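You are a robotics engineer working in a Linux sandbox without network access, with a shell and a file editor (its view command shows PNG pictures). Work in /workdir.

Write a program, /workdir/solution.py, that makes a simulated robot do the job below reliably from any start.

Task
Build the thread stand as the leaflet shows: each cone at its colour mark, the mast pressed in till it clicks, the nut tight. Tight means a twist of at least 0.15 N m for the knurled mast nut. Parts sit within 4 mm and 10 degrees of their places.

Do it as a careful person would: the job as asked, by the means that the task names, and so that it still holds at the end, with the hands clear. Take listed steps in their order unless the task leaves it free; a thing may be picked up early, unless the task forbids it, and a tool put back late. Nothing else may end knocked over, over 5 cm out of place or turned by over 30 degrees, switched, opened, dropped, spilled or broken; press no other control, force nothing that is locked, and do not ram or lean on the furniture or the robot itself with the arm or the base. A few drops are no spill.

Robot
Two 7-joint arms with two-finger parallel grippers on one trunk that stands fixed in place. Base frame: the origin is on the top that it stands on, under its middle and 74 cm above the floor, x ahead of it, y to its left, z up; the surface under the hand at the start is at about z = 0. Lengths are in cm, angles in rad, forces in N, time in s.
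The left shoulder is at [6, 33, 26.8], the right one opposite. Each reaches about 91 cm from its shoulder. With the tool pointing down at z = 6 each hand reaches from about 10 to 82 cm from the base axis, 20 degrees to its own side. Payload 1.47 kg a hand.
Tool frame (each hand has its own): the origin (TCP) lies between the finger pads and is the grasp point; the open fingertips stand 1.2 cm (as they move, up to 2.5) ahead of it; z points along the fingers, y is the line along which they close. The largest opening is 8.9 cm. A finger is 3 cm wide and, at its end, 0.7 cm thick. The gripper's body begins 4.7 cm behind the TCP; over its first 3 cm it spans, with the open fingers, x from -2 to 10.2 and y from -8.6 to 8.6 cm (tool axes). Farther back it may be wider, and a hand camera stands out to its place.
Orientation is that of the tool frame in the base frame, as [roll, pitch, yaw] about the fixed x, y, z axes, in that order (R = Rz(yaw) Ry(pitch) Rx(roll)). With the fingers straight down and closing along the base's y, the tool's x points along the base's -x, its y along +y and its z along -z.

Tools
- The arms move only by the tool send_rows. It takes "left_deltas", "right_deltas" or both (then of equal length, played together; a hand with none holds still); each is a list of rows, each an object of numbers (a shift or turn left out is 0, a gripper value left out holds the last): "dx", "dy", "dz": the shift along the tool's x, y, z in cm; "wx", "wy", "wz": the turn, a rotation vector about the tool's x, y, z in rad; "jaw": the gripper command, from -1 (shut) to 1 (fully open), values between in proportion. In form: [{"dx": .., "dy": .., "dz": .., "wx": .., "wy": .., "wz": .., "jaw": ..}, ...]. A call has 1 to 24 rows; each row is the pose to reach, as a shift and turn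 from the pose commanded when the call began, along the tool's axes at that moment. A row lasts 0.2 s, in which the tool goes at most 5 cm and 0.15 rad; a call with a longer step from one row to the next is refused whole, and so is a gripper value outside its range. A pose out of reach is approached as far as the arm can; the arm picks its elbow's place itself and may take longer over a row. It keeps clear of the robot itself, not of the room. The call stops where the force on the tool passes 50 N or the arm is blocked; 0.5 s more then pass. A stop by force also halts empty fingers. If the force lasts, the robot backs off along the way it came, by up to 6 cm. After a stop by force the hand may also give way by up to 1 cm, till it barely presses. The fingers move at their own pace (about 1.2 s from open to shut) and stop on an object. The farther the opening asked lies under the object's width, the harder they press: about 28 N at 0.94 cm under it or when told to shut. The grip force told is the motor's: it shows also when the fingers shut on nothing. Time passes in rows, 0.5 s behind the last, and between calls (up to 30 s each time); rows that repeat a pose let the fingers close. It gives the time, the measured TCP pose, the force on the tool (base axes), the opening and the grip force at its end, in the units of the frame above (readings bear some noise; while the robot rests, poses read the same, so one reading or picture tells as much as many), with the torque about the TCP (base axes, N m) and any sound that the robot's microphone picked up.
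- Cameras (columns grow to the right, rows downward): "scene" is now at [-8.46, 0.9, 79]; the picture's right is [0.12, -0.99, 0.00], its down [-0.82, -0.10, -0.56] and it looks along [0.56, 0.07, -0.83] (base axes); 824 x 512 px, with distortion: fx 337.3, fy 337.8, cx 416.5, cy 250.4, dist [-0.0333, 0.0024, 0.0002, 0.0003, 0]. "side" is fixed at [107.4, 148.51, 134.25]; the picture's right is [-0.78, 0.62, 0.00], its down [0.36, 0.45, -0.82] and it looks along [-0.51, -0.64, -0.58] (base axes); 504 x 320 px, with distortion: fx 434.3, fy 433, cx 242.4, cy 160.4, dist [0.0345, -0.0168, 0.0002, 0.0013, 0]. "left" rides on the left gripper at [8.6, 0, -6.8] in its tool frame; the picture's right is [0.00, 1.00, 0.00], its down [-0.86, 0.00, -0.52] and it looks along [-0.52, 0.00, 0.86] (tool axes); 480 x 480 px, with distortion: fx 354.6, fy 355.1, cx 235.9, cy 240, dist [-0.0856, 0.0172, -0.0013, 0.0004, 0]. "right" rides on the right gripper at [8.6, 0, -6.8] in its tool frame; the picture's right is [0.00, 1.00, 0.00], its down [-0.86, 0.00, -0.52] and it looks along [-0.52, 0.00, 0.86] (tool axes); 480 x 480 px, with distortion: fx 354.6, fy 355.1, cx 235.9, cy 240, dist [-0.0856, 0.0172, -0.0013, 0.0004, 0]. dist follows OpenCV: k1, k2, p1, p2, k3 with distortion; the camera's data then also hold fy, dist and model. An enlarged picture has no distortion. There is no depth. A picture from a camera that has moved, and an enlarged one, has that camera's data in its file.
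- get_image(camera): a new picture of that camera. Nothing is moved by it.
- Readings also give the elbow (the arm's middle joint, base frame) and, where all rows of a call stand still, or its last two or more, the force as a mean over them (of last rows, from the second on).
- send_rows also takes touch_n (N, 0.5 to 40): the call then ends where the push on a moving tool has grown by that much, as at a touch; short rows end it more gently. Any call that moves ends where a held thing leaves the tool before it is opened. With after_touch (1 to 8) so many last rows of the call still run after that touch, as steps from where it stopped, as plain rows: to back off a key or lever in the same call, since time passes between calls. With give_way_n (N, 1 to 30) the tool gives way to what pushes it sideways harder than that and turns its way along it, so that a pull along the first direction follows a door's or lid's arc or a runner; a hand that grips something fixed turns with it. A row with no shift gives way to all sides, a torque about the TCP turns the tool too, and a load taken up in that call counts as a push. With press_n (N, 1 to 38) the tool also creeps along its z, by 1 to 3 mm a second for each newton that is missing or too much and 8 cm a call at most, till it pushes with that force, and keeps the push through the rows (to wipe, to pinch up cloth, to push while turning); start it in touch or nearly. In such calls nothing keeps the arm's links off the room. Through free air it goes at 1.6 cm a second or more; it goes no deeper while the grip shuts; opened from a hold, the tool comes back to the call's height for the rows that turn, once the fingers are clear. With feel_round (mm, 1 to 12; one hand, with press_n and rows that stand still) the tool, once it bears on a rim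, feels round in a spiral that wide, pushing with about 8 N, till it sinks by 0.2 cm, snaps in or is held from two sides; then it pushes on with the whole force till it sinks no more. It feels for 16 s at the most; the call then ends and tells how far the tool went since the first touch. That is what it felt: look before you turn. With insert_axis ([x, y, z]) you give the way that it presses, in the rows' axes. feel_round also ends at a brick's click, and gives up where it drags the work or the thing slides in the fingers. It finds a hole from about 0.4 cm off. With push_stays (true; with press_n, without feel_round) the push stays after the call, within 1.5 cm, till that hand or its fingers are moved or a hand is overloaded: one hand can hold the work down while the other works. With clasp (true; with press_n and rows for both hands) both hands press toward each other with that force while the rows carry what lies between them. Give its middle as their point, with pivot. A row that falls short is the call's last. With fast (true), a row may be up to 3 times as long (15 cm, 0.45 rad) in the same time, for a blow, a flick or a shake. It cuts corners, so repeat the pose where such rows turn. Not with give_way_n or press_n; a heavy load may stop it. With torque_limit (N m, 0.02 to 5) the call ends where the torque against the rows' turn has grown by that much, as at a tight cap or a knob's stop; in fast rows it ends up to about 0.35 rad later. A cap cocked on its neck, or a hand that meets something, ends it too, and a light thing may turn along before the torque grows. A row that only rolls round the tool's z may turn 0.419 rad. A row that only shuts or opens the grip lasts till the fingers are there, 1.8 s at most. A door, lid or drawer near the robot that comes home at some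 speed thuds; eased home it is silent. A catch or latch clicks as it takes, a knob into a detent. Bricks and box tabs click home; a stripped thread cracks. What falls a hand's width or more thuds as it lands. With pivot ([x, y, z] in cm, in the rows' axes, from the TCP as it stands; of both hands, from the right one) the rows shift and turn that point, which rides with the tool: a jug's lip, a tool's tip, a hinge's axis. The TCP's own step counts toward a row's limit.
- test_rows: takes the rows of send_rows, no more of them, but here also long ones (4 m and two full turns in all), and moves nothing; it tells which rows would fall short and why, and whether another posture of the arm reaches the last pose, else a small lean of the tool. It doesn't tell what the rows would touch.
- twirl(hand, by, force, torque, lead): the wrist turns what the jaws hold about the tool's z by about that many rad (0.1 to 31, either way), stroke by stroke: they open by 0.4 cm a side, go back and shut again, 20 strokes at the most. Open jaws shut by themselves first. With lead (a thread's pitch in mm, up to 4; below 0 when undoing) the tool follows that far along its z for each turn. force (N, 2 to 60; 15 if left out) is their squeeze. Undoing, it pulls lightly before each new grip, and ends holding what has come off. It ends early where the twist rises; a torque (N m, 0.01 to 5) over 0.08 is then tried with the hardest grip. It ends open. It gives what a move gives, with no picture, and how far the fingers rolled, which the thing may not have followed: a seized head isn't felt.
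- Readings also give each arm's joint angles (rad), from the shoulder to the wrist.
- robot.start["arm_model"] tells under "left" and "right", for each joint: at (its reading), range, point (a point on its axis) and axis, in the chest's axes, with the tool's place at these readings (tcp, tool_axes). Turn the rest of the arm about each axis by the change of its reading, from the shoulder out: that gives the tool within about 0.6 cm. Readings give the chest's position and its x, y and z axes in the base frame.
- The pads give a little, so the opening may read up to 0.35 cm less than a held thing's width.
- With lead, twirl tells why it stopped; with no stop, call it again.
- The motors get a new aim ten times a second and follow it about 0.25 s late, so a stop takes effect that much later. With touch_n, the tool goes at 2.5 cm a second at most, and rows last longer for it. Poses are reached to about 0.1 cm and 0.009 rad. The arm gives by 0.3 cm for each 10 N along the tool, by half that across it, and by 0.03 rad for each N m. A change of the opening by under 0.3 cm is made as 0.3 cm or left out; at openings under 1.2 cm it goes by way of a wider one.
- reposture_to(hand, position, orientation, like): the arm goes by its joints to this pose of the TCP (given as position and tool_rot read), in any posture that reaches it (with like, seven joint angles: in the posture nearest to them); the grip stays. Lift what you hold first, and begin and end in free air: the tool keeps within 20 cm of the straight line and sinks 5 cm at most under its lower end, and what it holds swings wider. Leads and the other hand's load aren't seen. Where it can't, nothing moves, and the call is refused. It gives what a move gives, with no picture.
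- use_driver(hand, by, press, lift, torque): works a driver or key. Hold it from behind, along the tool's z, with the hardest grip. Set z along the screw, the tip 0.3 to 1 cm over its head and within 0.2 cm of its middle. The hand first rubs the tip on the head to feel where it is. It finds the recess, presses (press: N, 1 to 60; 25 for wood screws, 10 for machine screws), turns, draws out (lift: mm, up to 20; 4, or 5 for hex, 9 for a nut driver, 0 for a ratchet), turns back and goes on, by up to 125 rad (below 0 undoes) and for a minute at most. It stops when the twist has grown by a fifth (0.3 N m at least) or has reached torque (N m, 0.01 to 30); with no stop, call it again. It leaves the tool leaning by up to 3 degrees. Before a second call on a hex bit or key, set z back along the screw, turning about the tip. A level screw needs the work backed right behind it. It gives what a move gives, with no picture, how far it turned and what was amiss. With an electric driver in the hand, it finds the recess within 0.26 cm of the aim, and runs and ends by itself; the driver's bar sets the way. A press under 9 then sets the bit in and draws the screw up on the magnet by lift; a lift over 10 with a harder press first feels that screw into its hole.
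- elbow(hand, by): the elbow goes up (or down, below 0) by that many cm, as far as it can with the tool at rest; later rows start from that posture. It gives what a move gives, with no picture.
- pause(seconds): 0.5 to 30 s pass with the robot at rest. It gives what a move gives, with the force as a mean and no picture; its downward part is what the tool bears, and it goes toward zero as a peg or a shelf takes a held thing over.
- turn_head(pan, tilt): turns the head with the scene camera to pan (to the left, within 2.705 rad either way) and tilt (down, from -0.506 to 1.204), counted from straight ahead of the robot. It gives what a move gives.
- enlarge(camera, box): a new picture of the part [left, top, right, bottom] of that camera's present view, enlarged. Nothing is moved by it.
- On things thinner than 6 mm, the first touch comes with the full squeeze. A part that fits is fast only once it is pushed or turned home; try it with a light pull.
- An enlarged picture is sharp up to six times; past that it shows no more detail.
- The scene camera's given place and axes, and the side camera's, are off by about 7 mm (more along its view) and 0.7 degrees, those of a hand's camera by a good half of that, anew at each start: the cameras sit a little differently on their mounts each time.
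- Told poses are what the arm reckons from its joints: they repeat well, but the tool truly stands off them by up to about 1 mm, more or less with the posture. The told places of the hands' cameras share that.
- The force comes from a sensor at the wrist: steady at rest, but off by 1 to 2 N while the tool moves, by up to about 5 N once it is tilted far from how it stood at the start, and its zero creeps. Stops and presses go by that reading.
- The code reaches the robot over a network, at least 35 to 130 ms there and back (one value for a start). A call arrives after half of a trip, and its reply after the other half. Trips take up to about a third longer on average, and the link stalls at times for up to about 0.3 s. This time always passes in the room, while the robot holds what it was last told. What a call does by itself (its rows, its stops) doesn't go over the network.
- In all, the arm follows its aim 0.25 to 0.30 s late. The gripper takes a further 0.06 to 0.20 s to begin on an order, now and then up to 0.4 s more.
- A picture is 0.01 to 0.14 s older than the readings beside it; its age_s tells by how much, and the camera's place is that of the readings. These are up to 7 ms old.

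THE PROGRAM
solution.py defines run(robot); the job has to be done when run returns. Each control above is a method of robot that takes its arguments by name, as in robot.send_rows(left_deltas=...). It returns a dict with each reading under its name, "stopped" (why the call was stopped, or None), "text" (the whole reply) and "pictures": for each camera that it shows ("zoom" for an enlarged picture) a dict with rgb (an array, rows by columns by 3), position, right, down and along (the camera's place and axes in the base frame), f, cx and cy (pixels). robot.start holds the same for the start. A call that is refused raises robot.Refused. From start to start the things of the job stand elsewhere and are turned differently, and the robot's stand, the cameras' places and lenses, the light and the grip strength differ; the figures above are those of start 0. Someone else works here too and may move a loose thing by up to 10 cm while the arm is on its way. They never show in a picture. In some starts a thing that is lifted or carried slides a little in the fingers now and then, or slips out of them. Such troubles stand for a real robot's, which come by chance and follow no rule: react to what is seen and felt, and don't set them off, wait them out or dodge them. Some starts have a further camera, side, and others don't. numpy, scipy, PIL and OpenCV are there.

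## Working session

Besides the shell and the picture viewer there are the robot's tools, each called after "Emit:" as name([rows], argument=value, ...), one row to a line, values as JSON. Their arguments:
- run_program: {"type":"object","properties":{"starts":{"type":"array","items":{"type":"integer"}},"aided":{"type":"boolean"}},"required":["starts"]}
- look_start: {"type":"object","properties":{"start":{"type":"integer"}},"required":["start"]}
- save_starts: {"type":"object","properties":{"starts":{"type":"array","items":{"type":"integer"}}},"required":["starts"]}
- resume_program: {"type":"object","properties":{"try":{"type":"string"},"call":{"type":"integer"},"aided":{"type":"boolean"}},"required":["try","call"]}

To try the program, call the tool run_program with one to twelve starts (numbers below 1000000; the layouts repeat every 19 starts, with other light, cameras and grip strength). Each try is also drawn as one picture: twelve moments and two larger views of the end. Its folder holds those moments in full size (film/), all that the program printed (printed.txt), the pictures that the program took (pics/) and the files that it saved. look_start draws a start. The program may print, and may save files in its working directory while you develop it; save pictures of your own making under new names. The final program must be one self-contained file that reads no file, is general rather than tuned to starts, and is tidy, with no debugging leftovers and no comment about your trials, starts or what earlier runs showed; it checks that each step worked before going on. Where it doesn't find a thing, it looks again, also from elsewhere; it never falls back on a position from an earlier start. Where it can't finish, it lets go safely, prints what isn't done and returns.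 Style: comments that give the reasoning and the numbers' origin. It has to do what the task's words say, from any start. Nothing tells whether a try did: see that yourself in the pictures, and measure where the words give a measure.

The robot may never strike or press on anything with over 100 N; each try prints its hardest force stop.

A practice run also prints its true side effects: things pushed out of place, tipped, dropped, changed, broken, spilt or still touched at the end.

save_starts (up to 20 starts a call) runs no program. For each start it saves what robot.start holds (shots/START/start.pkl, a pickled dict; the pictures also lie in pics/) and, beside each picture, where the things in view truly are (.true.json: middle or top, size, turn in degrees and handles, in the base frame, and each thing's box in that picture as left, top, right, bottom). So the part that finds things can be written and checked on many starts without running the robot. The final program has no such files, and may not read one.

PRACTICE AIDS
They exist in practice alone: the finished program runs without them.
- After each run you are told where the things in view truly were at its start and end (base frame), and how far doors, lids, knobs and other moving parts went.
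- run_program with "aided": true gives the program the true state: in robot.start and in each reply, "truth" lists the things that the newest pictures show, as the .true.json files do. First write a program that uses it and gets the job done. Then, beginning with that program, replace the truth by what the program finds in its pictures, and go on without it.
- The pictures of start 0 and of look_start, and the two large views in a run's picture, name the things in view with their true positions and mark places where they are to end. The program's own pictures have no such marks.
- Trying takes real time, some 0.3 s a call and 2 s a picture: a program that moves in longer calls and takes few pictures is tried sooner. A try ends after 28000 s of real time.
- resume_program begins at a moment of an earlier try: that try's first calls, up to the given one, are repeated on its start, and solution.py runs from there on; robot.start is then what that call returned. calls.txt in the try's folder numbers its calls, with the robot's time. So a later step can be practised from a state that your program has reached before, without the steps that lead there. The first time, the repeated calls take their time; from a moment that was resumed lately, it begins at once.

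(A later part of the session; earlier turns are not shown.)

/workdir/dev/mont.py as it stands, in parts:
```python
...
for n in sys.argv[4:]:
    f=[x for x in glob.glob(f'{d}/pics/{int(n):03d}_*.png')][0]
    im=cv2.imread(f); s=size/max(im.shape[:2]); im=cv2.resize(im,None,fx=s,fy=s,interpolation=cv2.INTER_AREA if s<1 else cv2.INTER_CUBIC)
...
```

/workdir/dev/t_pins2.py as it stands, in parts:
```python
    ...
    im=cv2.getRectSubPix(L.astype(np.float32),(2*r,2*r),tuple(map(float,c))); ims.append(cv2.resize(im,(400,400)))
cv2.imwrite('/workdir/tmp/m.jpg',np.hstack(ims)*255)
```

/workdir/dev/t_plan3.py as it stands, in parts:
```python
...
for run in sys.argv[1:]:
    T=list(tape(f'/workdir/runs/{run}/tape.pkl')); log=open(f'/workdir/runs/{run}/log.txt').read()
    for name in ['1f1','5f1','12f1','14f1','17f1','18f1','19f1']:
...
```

```bash
cd /workdir && cat src/g_plan.py src/e_hand.py
```

```text
# ---------------------------------------------------------------------------
# Choosing grasps. A hand always comes straight down to a grasp or a seat and
# leaves straight up, so a lying part is stood up by a grasp that leans.
# ---------------------------------------------------------------------------

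Grasp = namedtuple("Grasp", "cost tool width")            # tool is posed in the part's frame
Stop = namedtuple("Stop", "cost part tool hover joints")       # joints hold the tool at hover
Plan = namedtuple("Plan", "cost hand grasp pick seats")

# For each part: the stretch of its z that the pads may hold, and the heights
# on it that they aim at.
HOLDS = {
    "pin": ((0, 9), (7.3, 4.5)),
    "saucer": ((0, 1.2), (0.75, 0.4)),
    "holder": ((0, 3.4), (1.7, 2.5)),
    **{colour: ((0.72, 7.5), (5.2, 3.8)) for colour in CONE_COLOURS},
    "mast": ((0, 16.5), (14.5, 12.5, 8.5)),
    "guide": ((0, 1.0), (0.35, 0.55)),
    "nut": ((0.8, 2.0), (1.2, 1.45, 1.0)),
}
# Points of a pad (across it, back from the tip) that may meet such a height.
# Those near a corner let a leaning finger hold what lies close to the table.
PAD_POINTS = ((0, 1.4), (0, 0.85), (0, 0.55), (0, 0.33), (0.7, 0.6), (-0.7, 0.6), (-1.05, 0.7),
              (0.8, 0.36), (-0.8, 0.36))
LEAST_PLAY = 0.8       # the open jaws exceed a part's width by this much at least
EASY = 3.0             # about the cost of a carry with room all round and the hand leaning by 45 degrees


@lru_cache(maxsize=None)
def grasps(kind):
    """Grasps that close square to the part's z, at every lean about the line
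    along which they close. A short part that lies in a corner or on its edge
    can also be taken by its two faces, to be laid down otherwise."""
    shape, ((low, high), heights), found = SHAPES[kind], HOLDS[kind], []
    levels, across = np.arange(low + 0.025, high, 0.05), np.arange(0, 3, 0.02)
    for facing in spin(2, [0, np.pi / 2] if kind == "mast" else [0]):
        solid = shape.distance(levels[:, None, None] * UP + across[:, None] * facing[:, 1]) <= 0.005
        widths = 2 * (solid * across).max(1)
        for lean, height, (x, back) in itertools.product(np.arange(-11, 13) * np.pi / 12, heights, PAD_POINTS):
            turn = facing @ spin(1, lean) @ DOWN
            # How deep inside the 3 by 4 cm pad each level of the part lies.
            on_pad = (levels - height)[:, None] * turn[2] + [x, 0, -back]
            inside = np.minimum(np.minimum(1.55 - abs(on_pad[:, 0]), -0.1 - on_pad[:, 2]), 4.1 + on_pad[:, 2])
            width = widths[inside > 0].max()
            tool = pose(height * UP - turn @ [x, 0, finger_reach(width) - back], turn)
            hold = min(0.05 * np.clip(inside, 0, 0.6).sum(), 1.2)
            if gaps(carried(tool, gripper_balls(width + LEAST_PLAY)), [Thing(kind, pose())], -np.inf).min() > 0.25:
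                found.append(Grasp(0.5 / (hold + 0.05) + 0.1 * heights.index(height), tool, width))
    if kind in ("holder", "nut", "guide"):
        length, turn = np.ptp(shape.hull[:, 2]), spin(0, np.pi / 2)
        # Fingers that reach far under a tilted guide would right it again as they leave.
        backs = (-0.3,) if kind == "guide" else (0.7, 0.35, 0.05, -0.2)
        for x, back in itertools.product((0, 0.6, -0.6, 1.1, -1.1), backs):
            tool = pose(shape.middle - turn @ [x, 0, finger_reach(length) - back], turn)
            found.append(Grasp(1.5 + 0.3 * abs(x) - back, tool, length))
    return found


def alike(thing):
    """Turns about its z that leave a part looking the same. For a round part
    that lies, one of them puts its y level."""
    if thing.shape.boxes:
        return np.array([pose(turn=spin(2, angle)) for angle in (0, np.pi)])
    level = np.arctan2(thing.pose[2, 1], thing.pose[2, 0]) if abs(thing.axis[2]) < 0.999 else 0.0
    return np.array([pose(turn=spin(2, level + angle)) for angle in np.arange(24) * TAU / 24])


def lean_cost(tools):
    """An upright hand is the most exact and sees best; a level one costs 2."""
    lean = np.arccos(np.clip(-tools[..., 2, 2], -1, 1))
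    return np.where(lean < 1.6, 0.8 * lean ** 2, np.inf)


def room(tools, opening, things, floor=-np.inf, rises=(0, 0.7, 1.5, 3, 4.5, 6, 8)):
    """For each tool pose, the gripper's least gap on its way straight up."""
    balls = carried(tools, gripper_balls(opening))
    return np.min([gaps(balls + [0, 0, rise, 0], things, floor).min(-1) for rise in rises], 0)


def best_stop(hand, part, grasp, limit=np.inf, steady=False):
    """Of all alike ways to hold a part with this grasp where it is, the one
    with the most room and the easiest posture, or if steady, with little turn
    from how the hand stands; None if it costs over the limit."""
    flat = [thing for thing in hand.rig.things if thing.kind in BEARERS]
    solid = [thing for thing in hand.rig.things if thing.kind not in BEARERS and thing is not part]
    tools, wide = part.pose @ alike(part) @ grasp.tool, grasp.width + LEAST_PLAY
    cost = lean_cost(tools)
    if steady:
        cost = cost + Rotation.from_matrix(hand.tool[:3, :3].T @ tools[:, :3, :3]).magnitude()
    else:
        # With the hand's camera on the far side, the fingers leave the scene
        # camera a free view, and the two see the part from opposite sides.
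        cost = cost + 0.25 * (1 - tools[:, :3, 0] @ unit(part.middle * [1, 1, 0]))
    # Heights are known best, so the fingers may come closest to what bears the
    # part. They reach farthest when shut.
    for least, ample, way in ((0.12, 0.25, (grasp.width, flat, 0, [0])), (0.12, 0.25, (wide, flat, 0, [0])),
                              (0.15, 0.9, (wide, solid))):
        tools, cost = tools[cost < limit], cost[cost < limit]
        if not len(tools):
            return None
        gap = room(tools, *way)
        cost = cost + np.where(gap < least, np.inf, np.clip((ample - gap) / (ample - least), 0, 1) ** 2)

    best = None
    for i in np.argsort(cost):
        if cost[i] >= limit:
            break
        # Up there the load clears the clutter, and the empty fingers the part.
        fingers, heights = (carried(tools[i], gripper_balls(wide)) @ [0, 0, 1, -1]).min(), specks(part)[:, 2]
        lift = max(CRUISE - min(fingers, heights.min()), heights.max() + FREE_AIR + 0.2 - fingers, 5.0)
        hover = shifted(tools[i], lift * UP)
        strain, chain = hand.posture([tools[i], between(tools[i], hover, 0.5), hover])
        total = cost[i] + 0.4 * strain
        # Half way down to a seat the load is measured, and both cameras should see it.
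        if total < limit and part not in hand.rig.things:
            total += 0.8 * hand.would_hide(chain[1], specks(part)[:, :3] + lift / 2 * UP)
        if total < limit:
            best, limit = Stop(total, part, tools[i], hover, chain[-1]), total - 0.05
    return best


def best_seat(hand, seats, grasp, limit=np.inf):
    """The best stop for letting go at any of the seats (extra cost, part)."""
    best = None
    for extra, seat in seats:
        stop = best_stop(hand, seat, grasp, limit - extra)
        if stop is not None:
            best = stop._replace(cost=stop.cost + extra)
            limit = best.cost
    return best


def plan_carry(hands, part, seats, picks):
    """The cheapest way to take a part and set it at one of the seats without a
    new grasp, or None. picks keeps what was worked out for taking this part."""
    options = []
    for number, grasp in enumerate(grasps(part.kind)):
        leans = [lean_cost(thing.pose @ alike(thing) @ grasp.tool).min() for thing in (part, seats[0][1])]
        options.append((grasp.cost + sum(leans), number, grasp))
    best, limit = None, 8.0
    for bound, number, grasp in sorted(options):
        # Postures always cost something, and a slightly better plan isn't worth the search.
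        if bound + 0.4 > limit:
            break
        for hand in hands:
            if (hand, number) not in picks:
                picks[hand, number] = best_stop(hand, part, grasp)
            pick = picks[hand, number]
            seat = pick and best_seat(hand, seats, grasp, limit - grasp.cost - pick.cost)
            if seat:
                limit = grasp.cost + pick.cost + seat.cost
                best = Plan(limit, hand, grasp, pick, seats)
    return best


def free_spots(part, things):
    """Level places with room all round, in easy reach of both arms first."""
    others = [thing for thing in things if thing is not part]
    places = table_grid(1.5)
    places = places[(places[:, 0] > 33) & (places[:, 0] < 63) & (abs(places[:, 1]) < 55)]
    heights = ground_height(places[:, None] + (part.shape.radius + 1.5) * AROUND, others)
    places[:, 2] = heights.max(1)
    places = places[(np.ptp(heights, axis=1) < 0.1) & (places[:, 2] < BOARD_TOP + 0.1)]
    space = np.min([thing.distance(places + 1.5 * UP) for thing in others if thing.kind != "board"], 0)
    merit = np.minimum(space, 9) - 0.07 * abs(places[:, 1]) - 0.15 * abs(places[:, 0] - 47)
    merit[space < part.shape.radius + 1.5] = -np.inf
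    spots = []
    while len(spots) < 4 and np.isfinite(merit).any():
        spots.append(places[merit.argmax()])
        merit[np.linalg.norm(places - spots[-1], axis=1) < 9] = -np.inf
    return spots


def resting_seats(part, spot, standing):
    """The part standing at a spot, or lying there in several headings. Each way
    is a list of seats: a leaning finger may reach the table just before it."""
    taper = next(((t.r0 - t.r1) / (t.z1 - t.z0) for t in part.shape.tubes[:1]), 0.0)
    # Let go at a slant under 82 degrees, a saucer falls open side up. That
    # serves to turn one over, since no single grasp makes half a turn.
    slant = 1.15 if part.kind == "saucer" else np.pi / 2 + taper
    turns = [np.eye(3)] if standing else spin(2, np.arange(8) * TAU / 8) @ spin(0, slant)
    if part.kind == "guide":
        turns = spin(2, np.arange(4) * np.pi / 4)
    ways = []
    for turn in turns:
        place = pose(spot - turn @ part.shape.middle, turn)
        place = shifted(place, (spot[2] - apply(place, part.shape.hull)[:, 2].min()) * UP)
        ways.append([(0.0, part.at(place)), (0.8, part.at(shifted(place, 0.35 * UP)))])
    return ways


def resting_places(part, things):
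    """Seats on the table: standing if the part stands firmly, else lying."""
    ways = [True] * (part.kind not in ("pin", "mast")) + [False] * (part.kind != "guide")
    return [rest for spot in free_spots(part, things) for standing in ways
            for rest in resting_seats(part, spot, standing)]


def plan_detour(rig, part, seats):
    """A carry to a free spot, from where another grasp reaches the seats. The
    guide, if it stands on its edge, is tilted where it is and falls eyelets up."""
    picks = {}
    if part.kind == "guide" and abs(part.axis[2]) < 0.5:
        tilt = pose(part.middle, least_turn(part.axis, unit(part.axis + UP))) @ pose(-part.middle)
        with rig.supposing(part, part.at(shifted(part.pose, -10 * UP))):
            return plan_carry(rig.hands, part, [(0.0, part.at(tilt @ part.pose))], picks)
    for rest in resting_places(part, rig.things):
        if plan := plan_carry(rig.hands, part, rest, picks):
            with rig.supposing(part, rest[0][1]):
                if plan_carry(rig.hands, rest[0][1], seats, {}):
                    return plan
    return None


def plan_next(rig, parts, seats, loose):
    """The next carry that brings one of the parts toward the seats. Where no
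    single grasp will do, the part is first set down at a free spot. Where none
    can be got at, a loose neighbour is moved out of the way; else None."""
    plans = []
    for part in parts:
        plans += filter(None, [plan_carry(rig.hands, part, seats, {})])
        if plans and plans[-1].cost < EASY:
            break
    if plans:
        return min(plans, key=lambda plan: plan.cost)
    for part in parts:
        if plan := plan_detour(rig, part, seats):
            return plan
    spans = [(min(part.distance(specks(thing)[:, :3]).min() for part in parts), thing)
             for thing in loose if thing not in parts]
    for span, thing in sorted(spans, key=lambda pair: pair[0]):
        picks = {}
        for rest in resting_places(thing, rig.things) if span < 5 else ():
            if plan := plan_carry(rig.hands, thing, rest, picks):
                return plan
    return None


# ---------------------------------------------------------------------------
# Moving an arm and taking pictures.
# ---------------------------------------------------------------------------

FREE_AIR = 2.0         # gap kept in moves by the joints, whose path is known only roughly
# The robot's own fixed parts: the two shoulders' pillars and the head's pole.
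FIXTURES = [Thing("pillar", pose((6, y, 0)), Shape(tubes=[Tube(0, 27, 6.5, 6.5, 0)])) for y in (33, -33)] \
    + [Thing("pole", pose((-4, 0, 0)), Shape(tubes=[Tube(0, 90, 8, 8, 0)]))]
# No loose part is taller than a pin in its cup. Hands and loads travel above
# that height everywhere, since a thing may have been moved unseen.
CLUTTER = Thing("clutter", pose((50, 0, 0)), Shape(boxes=[Box((44, 140, 10.3), (0, 0, 5.15))]))
CRUISE = 10.3 + FREE_AIR + 0.2


class Trouble(Exception):
    """A step went otherwise than planned; the text tells how."""


class Refusal(Trouble):
    """The robot refused a call, so nothing has moved."""


class Hand:
    def __init__(self, rig, name):
        self.rig, self.name = rig, name
        self.model = ArmModel(rig.last, name)
        self.mount = np.zeros(6)
        self.camera = inverse(self.tool) @ View(rig.last["pictures"][name], self.mount).told
        self.held = None                 # what the fingers hold, posed in the tool frame
        self.taken = None                # the same, as it lay before
        self.held_width = 0.0
        # The arm follows the commanded pose in steps of 1 mm and 0.009 rad. Moves
        # are reckoned from that pose, since the readings would add their rounding.
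        self.aim = self.tool
        self.free_height = 0.0           # the tool's height before it went down among things

    @property
    def other(self):
        return next(hand for hand in self.rig.hands if hand is not self)

    def reading(self, what):
        return np.array(self.rig.last[f"{self.name}_{what}"], float)

    @property
    def tool(self):
        return pose(self.reading("position"), Rotation.from_euler("xyz", self.reading("tool_rot")).as_matrix())

    @property
    def joints(self):
        return self.reading("joint angles")

    @property
    def opening(self):
        return float(self.reading("gripper_width"))

    @property
    def load(self):
        """What the fingers hold, posed in the base frame."""
        return self.held.at(self.tool @ self.held.pose)

    def rough_balls(self):
        return np.vstack([self.model.links(self.joints)[1][0], carried(self.tool, ROUGH_GRIPPER)])

    def end_balls(self):
        balls = gripper_balls(self.opening)
        if self.held is None:
< truncated lines 307-331 >
...her the arm in this posture hides most of the points from the scene camera."""
        (tool,), (links,) = self.model.links(joints)
        balls = np.vstack([links, carried(tool, ROUGH_GRIPPER[ROUGH_GRIPPER[:, 2] < -6])])
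        return behind(balls, points, self.rig.first_view.eye[:3, 3]).mean() > 0.6

    def limit_shoulder(self):
        """The shoulder's housing bulges toward the leaflet and may not get past
        its corner, so the first joint's range is made to end there."""
        swing = np.zeros((80, 7))
        swing[:, 0] = np.linspace(self.joints[0], self.model.limits[0, 0], 80)
        blocked = gaps(self.model.links(swing)[1][:, :3], self.rig.things).min(1) < FREE_AIR
        if blocked.any():
            self.model.limits[0, 0] = swing[blocked.argmax(), 0] - 0.1

    def posture(self, tools):
        """The easiest way to hold the tool at these poses one after the other
        without a change of posture: its cost, and the joints for each pose."""
        families = []
        for tool in tools:
            found = self.model.postures(tool)
            found = found[self.model.strain(found) < 8]
            if not len(found):
                return np.inf, None
            families.append(found)
        chains, cost = [families[0]], self.model.strain(families[0])
        for family in families[1:]:
            apart = np.linalg.norm(chains[0][:, None] - family, axis=2)
            chains.append(family[apart.argmin(1)])
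            cost = np.maximum(cost, self.model.strain(chains[-1])) + 4 * np.maximum(apart.min(1) - 0.6, 0) ** 2
        cost = cost + 0.05 * np.linalg.norm(chains[-1] - self.joints, axis=1)
        order = np.argsort(cost)
        for some in (order[:1], order[1::4]):
            if len(some):
                picked = np.stack([chain[some] for chain in chains], 1)
                gap = self.clearance(picked.reshape(-1, 7), other_arm=False).reshape(len(some), -1).min(1)
                total = np.where(gap > FREE_AIR + 0.2, cost[some] + 0.3 * np.maximum(4 - gap, 0) ** 2, np.inf)
                if total.min() <= cost[some].min() + 0.1:
                    break
        return total.min(), picked[total.argmin()]

    def route(self, goal):
        """Postures that lead to the goal through free air. Where the straight
        way in the joints is blocked, the shortest chain over raised and
        scattered postures is sought, testing only the links that it needs."""
        start, ends = self.joints, self.end_balls()
        # What is close at either end may stay nearly as close on the way.
        need = np.minimum(FREE_AIR, self.clearance([start, goal], ends).min(0) - 0.2)

        def passable(a, b):
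            steps = int(abs(b - a).sum() / 0.03) + 3
            return (self.clearance(np.linspace(a, b, steps), ends) >= need).all()

        if passable(start, goal):
            return [goal]
        nodes = [start, goal]
        for q in (start, goal, (start + goal) / 2):
            nodes += [self.model.raised(q, rise) for rise in (5, 11, 20)]
        dice = np.random.default_rng(0)
        for spread in (0.3, 0.6, 1.0):
            scattered = start + dice.random((150, 1)) * (goal - start) + dice.normal(0, spread, (150, 7))
            scattered = scattered[self.model.strain(scattered) < 8]
            nodes += list(scattered[self.clearance(scattered, ends).min(1) > FREE_AIR][:25])
            lengths = np.linalg.norm(np.array(nodes)[:, None] - nodes, axis=2) + 0.2
            tested = set()
            for _ in range(150):
                before = dijkstra(lengths, indices=0, return_predecessors=True)[1]
                if before[1] < 0:
                    break
                chain = [1]
                while chain[0] != 0:
                    chain.insert(0, before[chain[0]])
                for a, b in zip(chain, chain[1:]):
                    if (a, b) not in tested and not passable(nodes[a], nodes[b]):
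                        lengths[a, b] = lengths[b, a] = 0
                        break
                    tested.add((a, b))
                else:
                    return [nodes[i] for i in chain[1:]]
        raise Trouble(f"the {self.name} arm has no free way")

    def follow(self, legs):
        """Go from posture to posture. The robot keeps the tool within 20 cm of
        the straight line and 5 cm under its lower end, so each leg is cut till
        it stays well inside that and is followed as it was planned. A leg that
        the robot refuses is cut too, since it is stricter with a load."""
        for _ in range(100):
            if not legs:
                return
            start, q = self.joints, legs[0]
            tools = self.model.links(np.linspace(start, q, 15))[0]
            places, tool = tools[:, :3, 3], tools[-1]
            stray = np.linalg.norm(places - np.linspace(places[0], places[-1], 15), axis=1).max()
            legs.insert(0, (start + q) / 2)
            if stray > 12 or places[:, 2].min() < places[[0, -1], 2].min() - 3:
                continue
            try:
                reply = self.rig.call("reposture_to", hand=self.name, position=places[-1].tolist(), like=q.tolist(),
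                                      orientation=Rotation.from_matrix(tool[:3, :3]).as_euler("xyz").tolist())
            except Refusal:
                if abs(q - start).max() < 0.2:
                    raise
                continue
            legs, self.free_height = legs[2:], tool[2, 3]
            self.arrived(tool)
            if reply["stopped"]:
                self.free_height = self.aim[2, 3] + 3
                raise Trouble(f"the {self.name} arm was stopped on its way: {reply['stopped']}")
        raise Trouble(f"the {self.name} arm doesn't follow its way")

    def travel(self, goal):
        """Go through free air to a posture. Where the robot refuses even a
        short leg, the way is laid higher, with its ends straight up and down."""
        heights = self.aim[2, 3], self.model.tool(goal)[2, 3]
        for extra in (0, 5, 12):
            if extra and self.aim[2, 3] < heights[0] + extra:
                self.rise(heights[0] + extra - self.aim[2, 3], 1.5)
            with suppress(Refusal):
                self.follow(self.route(self.model.raised(goal, extra) if extra else goal))
                if extra:
                    self.approach(self.model.tool(goal))
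                self.free_height = heights[1]
                return
        raise Trouble(f"the robot finds no way for the {self.name} arm")

    def arrived(self, aim):
        """Take note of a move. A stop or a press leaves the commanded pose
        unknown; it is then taken from the readings. Fingers that have lost
        their load go on to 1 cm under its width."""
        off = untwist(inverse(aim) @ self.tool)
        self.aim = aim if np.linalg.norm(off[:3]) < 0.17 and np.linalg.norm(off[3:]) < 0.013 else self.tool
        if self.aim is not aim: note("   aim reset", 10 * off[:3], 1000 * off[3:])  #DEV
        if self.held is not None and self.opening < self.held_width - 0.55:
            lost, self.held = self.load, None
            self.rig.traces.append(lost.middle)
            raise Trouble(f"the {lost.name} slipped out of the {self.name} hand")

    def send(self, steps, opening=None, **options):
        """One call of send_rows; steps are shifts and turns in the tool frame."""
        rows = [dict(zip(("dx", "dy", "dz", "wx", "wy", "wz"), map(float, step))) for step in steps]
        if opening is not None:
            rows[0]["jaw"] = float(np.clip(2 * opening / FULL_OPENING - 1, -1, 1))
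        reply, way = self.rig.call("send_rows", **{f"{self.name}_deltas": rows}, **options), np.array(steps[-1])
        if reply["stopped"]:
            way *= np.clip(undo(self.aim, self.tool[:3, 3]) @ way[:3] / (way[:3] @ way[:3] + 1e-9), 0, 1)
        self.arrived(self.aim @ twist(way))
        return reply

    def move(self, goal, pace=2.5, **touch):
        """Go straight to a tool pose, by pace cm a row. With touch_n the move
        may end at a touch, and tells whether it did."""
        way = untwist(inverse(self.aim) @ goal)
        if not np.linalg.norm(way[:3]) < 30:
            raise Trouble("a straight move that long was not planned")
        for count in range(int(max(np.linalg.norm(way[:3]) / pace, np.linalg.norm(way[3:]) / 0.1)) + 1, 0, -24):
            way = untwist(inverse(self.aim) @ goal)
            stopped = self.send([way * (i + 1) / count for i in range(min(count, 24))], **touch)["stopped"]
            if stopped and not touch:
                raise Trouble(f"the {self.name} hand was stopped: {stopped}")
            if stopped:
                return True
        return False

    def approach(self, goal, pace=0.5):
        """Go among things, where nothing should be met. The force reading errs
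        by up to 2 N in a move, so 5 N is a sure touch."""
        if self.move(goal, pace, touch_n=5):
            raise Trouble(f"the {self.name} hand met something")

    def rise(self, by, pace, **touch):
        """Go straight up, or down where by is below 0."""
        return self.move(shifted(self.aim, by * UP), pace, **touch)

    def withdraw(self):
        """Back up into free air, slowly while still close to things."""
        for most, pace in ((2, 0.5), (25, 1.5)):
            if self.free_height > self.aim[2, 3] + 0.3:
                self.rise(min(self.free_height - self.aim[2, 3], most), pace)

    def set_opening(self, opening):
        self.send([np.zeros(6)], opening)

    def look(self, points=None):
        """A picture of this hand's camera, enlarged round the points if given."""
        return self.rig.look(self.name, self.mount, points)

    def view_from(self, target, distance, earlier=()):
        """Bring the camera to where it sees the target from that distance: an
        easy posture, with a line of sight and a roll unlike the earlier views'."""
        options = []
        for heading, lean in itertools.product(np.arange(12) * TAU / 12, (0.0, 0.3, 0.55, 0.85)):
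            turn = spin(2, heading) @ spin(1, -lean) @ DOWN @ spin(2, np.pi / 2)
            tool = pose(target - distance * turn[:, 2], turn) @ inverse(self.camera)
            if gaps(carried(tool, self.end_balls()), self.rig.things + [CLUTTER]).min() < FREE_AIR + 0.2:
                continue
            cost, chain = self.posture([tool])
            for view in earlier:
                cost += 3 * np.exp(-(angle_between(turn[:, 2], view.eye[:3, 2]) / 0.45) ** 2)
                cost += 2 * np.exp(-(angle_between(turn[:, 0], view.eye[:3, 0]) / 0.9) ** 2)
            if np.isfinite(cost) and self.clearance(chain).min() > FREE_AIR:
                options.append((cost + 2 * (lean - 0.4) ** 2, chain[0]))
        for _, joints in sorted(options, key=lambda option: option[0])[:4]:
            try:
                return self.travel(joints)
            except Trouble as trouble:
                print(trouble)
        raise Trouble(f"the {self.name} camera can't be brought to look there")

    def park(self):
        """Out to its own side, clear of the other arm and the scene camera's view."""
        place = np.array([26, 60 * np.sign(self.model.shoulder[1]), 36])
        if np.linalg.norm(self.tool[:3, 3] - place) > 1:
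            plans = [self.posture([pose(place, spin(2, a) @ DOWN)]) for a in np.arange(8) * TAU / 8]
            self.travel(min(plans, key=lambda plan: plan[0])[1][0])


class Rig:
    """The robot, its newest readings, and the things known to be around it."""

    def __init__(self, robot):
        self.robot, self.last = robot, robot.start
        self.hands = [Hand(self, name) for name in ("left", "right")]
        self.scene_mount = np.zeros(6)
        self.things = []
        self.traces = []         # where things were last known that have gone since
        self.sounds = ""
        self.at_rest = True
        self.first_view = self.view("scene", robot.start["pictures"]["scene"], self.scene_mount)

    def replace(self, old, new):
        self.things[self.things.index(old)] = new
        return new

    def forget(self, thing):
        self.things.remove(thing)
        self.traces.append(thing.middle)

    @contextmanager
    def supposing(self, old, new):
        """For planning: the things as they would be with one of them moved."""
        self.replace(old, new)
        try:
            yield
        finally:
            self.replace(new, old)

    def call(self, name, **arguments):
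        try:
            reply = getattr(self.robot, name)(**arguments)
        except self.robot.Refused as refusal:
            raise Refusal(f"{name} was refused: {refusal}") from None
        self.sounds += str(reply.get("heard") or "")
        if "time_s" in reply:
            self.last, self.at_rest = reply, name == "pause"
        return reply

    def view(self, camera, picture, mount):
        """A picture with whatever of the robot may hide things in it."""
        view, balls = View(picture, mount, [t for t in self.things if t.kind == "leaflet"]), []
        for hand in self.hands:
            gripper = gripper_balls(hand.opening) + [0, 0, 0, 0.12]
            if hand.name == camera:
                balls.append(carried(hand.tool, gripper[gripper[:, 2] > -5]))
                # The hand is steered by the tool's readings, so its camera is placed by them too.
                view.told[:3, 3] = hand.tool[:3, 3] - view.told[:3, :3] @ inverse(hand.camera)[:3, 3]
            else:
                balls += [carried(hand.tool, gripper), hand.model.links(hand.joints)[1][0]]
        view.balls = np.vstack(balls)
        return view

    def look(self, camera, mount, points=None):
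        if not self.at_rest:
            # The arm still creeps by half a millimetre just after a move.
            self.call("pause", seconds=0.6)
        if points is not None:
            whole = self.unenlarged(camera, mount)
            pixels, size = whole.project(points), np.array(whole.rgb.shape[1::-1])
            low, high = np.clip(pixels.min(0), 0, size), np.clip(pixels.max(0), 0, size)
            # Enlarging shows more detail up to six times, and keeps the picture's shape.
            half = size * max(((high - low) / size).max(), 1 / 6) / 2
            if half[0] < 0.45 * size[0]:
                middle = np.clip((low + high) / 2, half, size - half)
                box = np.r_[middle - half, middle + half].round().astype(int).tolist()
                return self.view(camera, self.call("enlarge", camera=camera, box=box)["pictures"]["zoom"], mount)
        return self.view(camera, self.call("get_image", camera=camera)["pictures"][camera], mount)

    def unenlarged(self, camera, mount):
        """The camera as it stands now, for aiming an enlargement."""
        view = View(self.robot.start["pictures"][camera], mount)
        for hand in self.hands:
            if hand.name == camera:
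                view.told = hand.tool @ hand.camera
        return view
```

```bash
cd /workdir && cat > dev/mo.py <<'E'
import sys,glob,cv2,numpy as np
# usage: mo.py folder cols size n1 n2 ...
d='/workdir/runs/'+sys.argv[1]; cols=int(sys.argv[2]); size=int(sys.argv[3]); ims=[]
for n in sys.argv[4:]:
    f=glob.glob(f'{d}/pics/{int(n):03d}_*.png')[0]
    im=cv2.imread(f); s=size/max(im.shape[:2]); im=cv2.resize(im,None,fx=s,fy=s,interpolation=cv2.INTER_AREA if s<1 else cv2.INTER_CUBIC)
    c=np.zeros((size,size,3),np.uint8); c[:im.shape[0],:im.shape[1]]=im[:size,:size]
    cv2.putText(c,n,(3,16),0,0.55,(0,0,255),2); ims.append(c)
while len(ims)%cols: ims.append(np.zeros_like(ims[0]))
cv2.imwrite('/workdir/tmp/m.jpg',np.vstack([np.hstack(ims[i:i+cols]) for i in range(0,len(ims),cols)]),[1,92])
E
python3 dev/mo.py 031_start118 3 480 192 193 197 198 207 215 167 168 178; cat runs/031_start118/pics/197_zoom.json; cat dev/x_dev.py
```

```text
{"position": [45.43, -15.85, 18.5], "right": [-0.2567, -0.9665, 0.0038], "down": [-0.8307, 0.2226, 0.5102], "along": [-0.494, 0.1278, -0.86], "f": 648.2, "cx": 246.6, "cy": 180.2, "age_s": 0.037}import pickle, time, base64, os
np.set_printoptions(precision=2,suppress=True,linewidth=250,legacy='1.25')
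LOGF=open('log.txt','w',buffering=1); CALLS=[0]; NOTES=[0]; DRAW=True
def crop(view,things,others=(),size=480,label=''):
    k=size/view.rgb.shape[0]; A=np.array([[k,0,.5*k-.5],[0,k,.5*k-.5]]); w=int(view.rgb.shape[1]*k)
    if len(things)<6: A[0,2]-=(w-size)/2; w=size
    im=cv2.warpAffine(view.rgb[...,::-1].astype(np.uint8),A,(w,size),flags=cv2.INTER_CUBIC)
    for t in things:
        if not view.inside(view.project(apply(t.pose,t.shape.hull))).any(): continue
        e=view.edges(t,[o for o in hiders(t,list(things)+list(others)) if np.linalg.norm(o.middle-t.middle)<o.shape.radius+t.shape.radius+3])
        for p in view.project(apply(t.pose,e[:,:3]))@A[:,:2].T+A[:,2]: cv2.circle(im,tuple((p*16).round().astype(int)),12 if len(things)<6 else 8,(255,255,0),-1,cv2.LINE_AA,4)
    cv2.putText(im,str(label),(3,16),0,0.55,(0,0,255),2); return im
def note(*a,draw=None):
    if draw:
        NOTES[0]+=1; a+=(f'[n{NOTES[0]}]',)
        for i,v in enumerate(draw[0] if DRAW else ()): cv2.imwrite(f'n{NOTES[0]:03d}_{i}.jpg',crop(v,draw[1],draw[2],label=f'{NOTES[0]} {a[0]}'),[1,88])
    print(*a,file=LOGF)
def packed(r):
    r=dict(r); r['pictures']={c:dict(p,rgb=cv2.imencode('.png',np.asarray(p['rgb'],np.uint8))[1].tobytes()) for c,p in (r.get('pictures') or {}).items()}; return r
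class Taped:
    def __init__(s,robot):
        s.robot=robot; s.start=robot.start; s.Refused=robot.Refused; s.f=open('tape.pkl','wb'); s.put('start',{},packed(robot.start))
    def put(s,*e): pickle.dump(e,s.f); s.f.flush()
    def __getattr__(s,name):
        def call(**k):
            s.n=s.__dict__.get('n',0)+1
            if s.n>2500 or time.process_time()>2500 or time.time()-T0>6000: note('CALL CAP'); os._exit(3)
            try: r=getattr(s.robot,name)(**k)
            except s.Refused as e: s.put(name,k,str(e)); note('   REFUSED',name,e); raise
            s.put(name,k,packed(r)); CALLS[0]+=1
            if name not in ('pause','enlarge','get_image','reposture_to') or r.get('stopped') or r.get('heard'):
                h=k.get('hand') or ('left' if 'left_deltas' in k else 'right'); rows=k.get(h+'_deltas',[{}]); A=np.array
                extra=[l for l in r['text'].split('\n') if not l.startswith(('left_','right_','time_s','chest','head pan','stopped','right joints allow','left joints allow'))]
                note('   #%d %.1fs'%(CALLS[0],r['time_s']),h[0],name[:5],len(rows),A(list(rows[-1].values())[:3]),{a:b for a,b in k.items() if not a.endswith('deltas') and a not in('hand','like','position','orientation','insert_axis')} or '','p',A(r[h+'_position']),'F',A(r[h+'_wrist_force']),'w',r[h+'_gripper_width'],r[h+'_grip_force'],(r.get('stopped') or '').replace('the force on the tool changed by as much as was asked; the commanded pose now lies on the row\'s line, as far along as the tool got','TOUCH'),*extra)
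            return r
        return call
T0=time.time()
def plain(x): return x.tolist() if isinstance(x,np.ndarray) else x
def state_of(job):
    rig=job.rig; st=rig.robot.start
    return dict(start={'arm_model':st['arm_model'],'chest position':plain(st['chest position']),'pictures':{c:{k:(list(v.shape) if k=='rgb' else plain(v)) for k,v in p.items()} for c,p in st['pictures'].items()}},
        hands=[dict(mount=h.mount.tolist(),camera=h.camera.tolist(),limits=h.model.limits.tolist(),held=h.held and (h.held.kind,h.held.pose.tolist()),aim=h.aim.tolist(),plain=dict(held_width=float(h.held_width),free_height=float(h.free_height))) for h in rig.hands],scene=rig.scene_mount.tolist(),
        things=[(t.kind,t.pose.tolist()) for t in rig.things],stand=[rig.things.index(t) for t in job.stand],calls=CALLS[0],time=rig.last['time_s'],
        steps=[tuple(s) for s in job.steps],job={k:v for k,v in vars(job).items() if type(v) in (int,bool,float)},rig=dict(sounds=rig.sounds,at_rest=rig.at_rest),traces=[plain(t) for t in rig.traces])
def checkpoint(job,name):
    job.rig.robot.put('state',name,state_of(job)); note('== checkpoint',name,'call',CALLS[0],'t',job.rig.last['time_s'],'cpu %.0f'%time.process_time(),'real %.0f'%(time.time()-T0))
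def restored(robot,S):
    st=dict(robot.start); st.update(S['start']); st['pictures']={c:dict(p,rgb=np.zeros(p['rgb'],np.uint8)) for c,p in S['start']['pictures'].items()}; robot.start=st
    job=Job(robot); rig=job.rig; job.steps=[Step(*s) for s in S.get("steps",job.steps)]; rig.scene_mount[:]=S['scene']; CALLS[0]=S['calls']; rig.at_rest=False
    for h,s in zip(rig.hands,S['hands']):
        h.mount[:]=s['mount']; h.camera=np.array(s['camera']); h.model.limits=np.array(s['limits']); h.held=s['held'] and Thing(s['held'][0],np.array(s['held'][1]))
        vars(h).update(s.get('plain',{})); h.aim=np.array(s.get('aim',h.aim))
    rig.things=[Thing(k,twist(untwist(np.array(p)))) for k,p in S['things']]; job.stand=[rig.things[i] for i in S['stand']]
    vars(job).update(S.get('job',{})); vars(rig).update(S.get('rig',{})); rig.traces=[np.array(t) for t in S.get('traces',[])]
    return job
def begin(robot):
    robot=Taped(robot)
    return restored(robot,STATE) if STATE else Job(robot)
def ending(job):
    r=job.rig.robot.get_image(camera='scene')
    if job.stand: note('END base',job.stand[0].middle,'sounds',job.rig.sounds)
def run(robot):
    job=begin(robot); job.build(); job.finish(); checkpoint(job,'end')
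```

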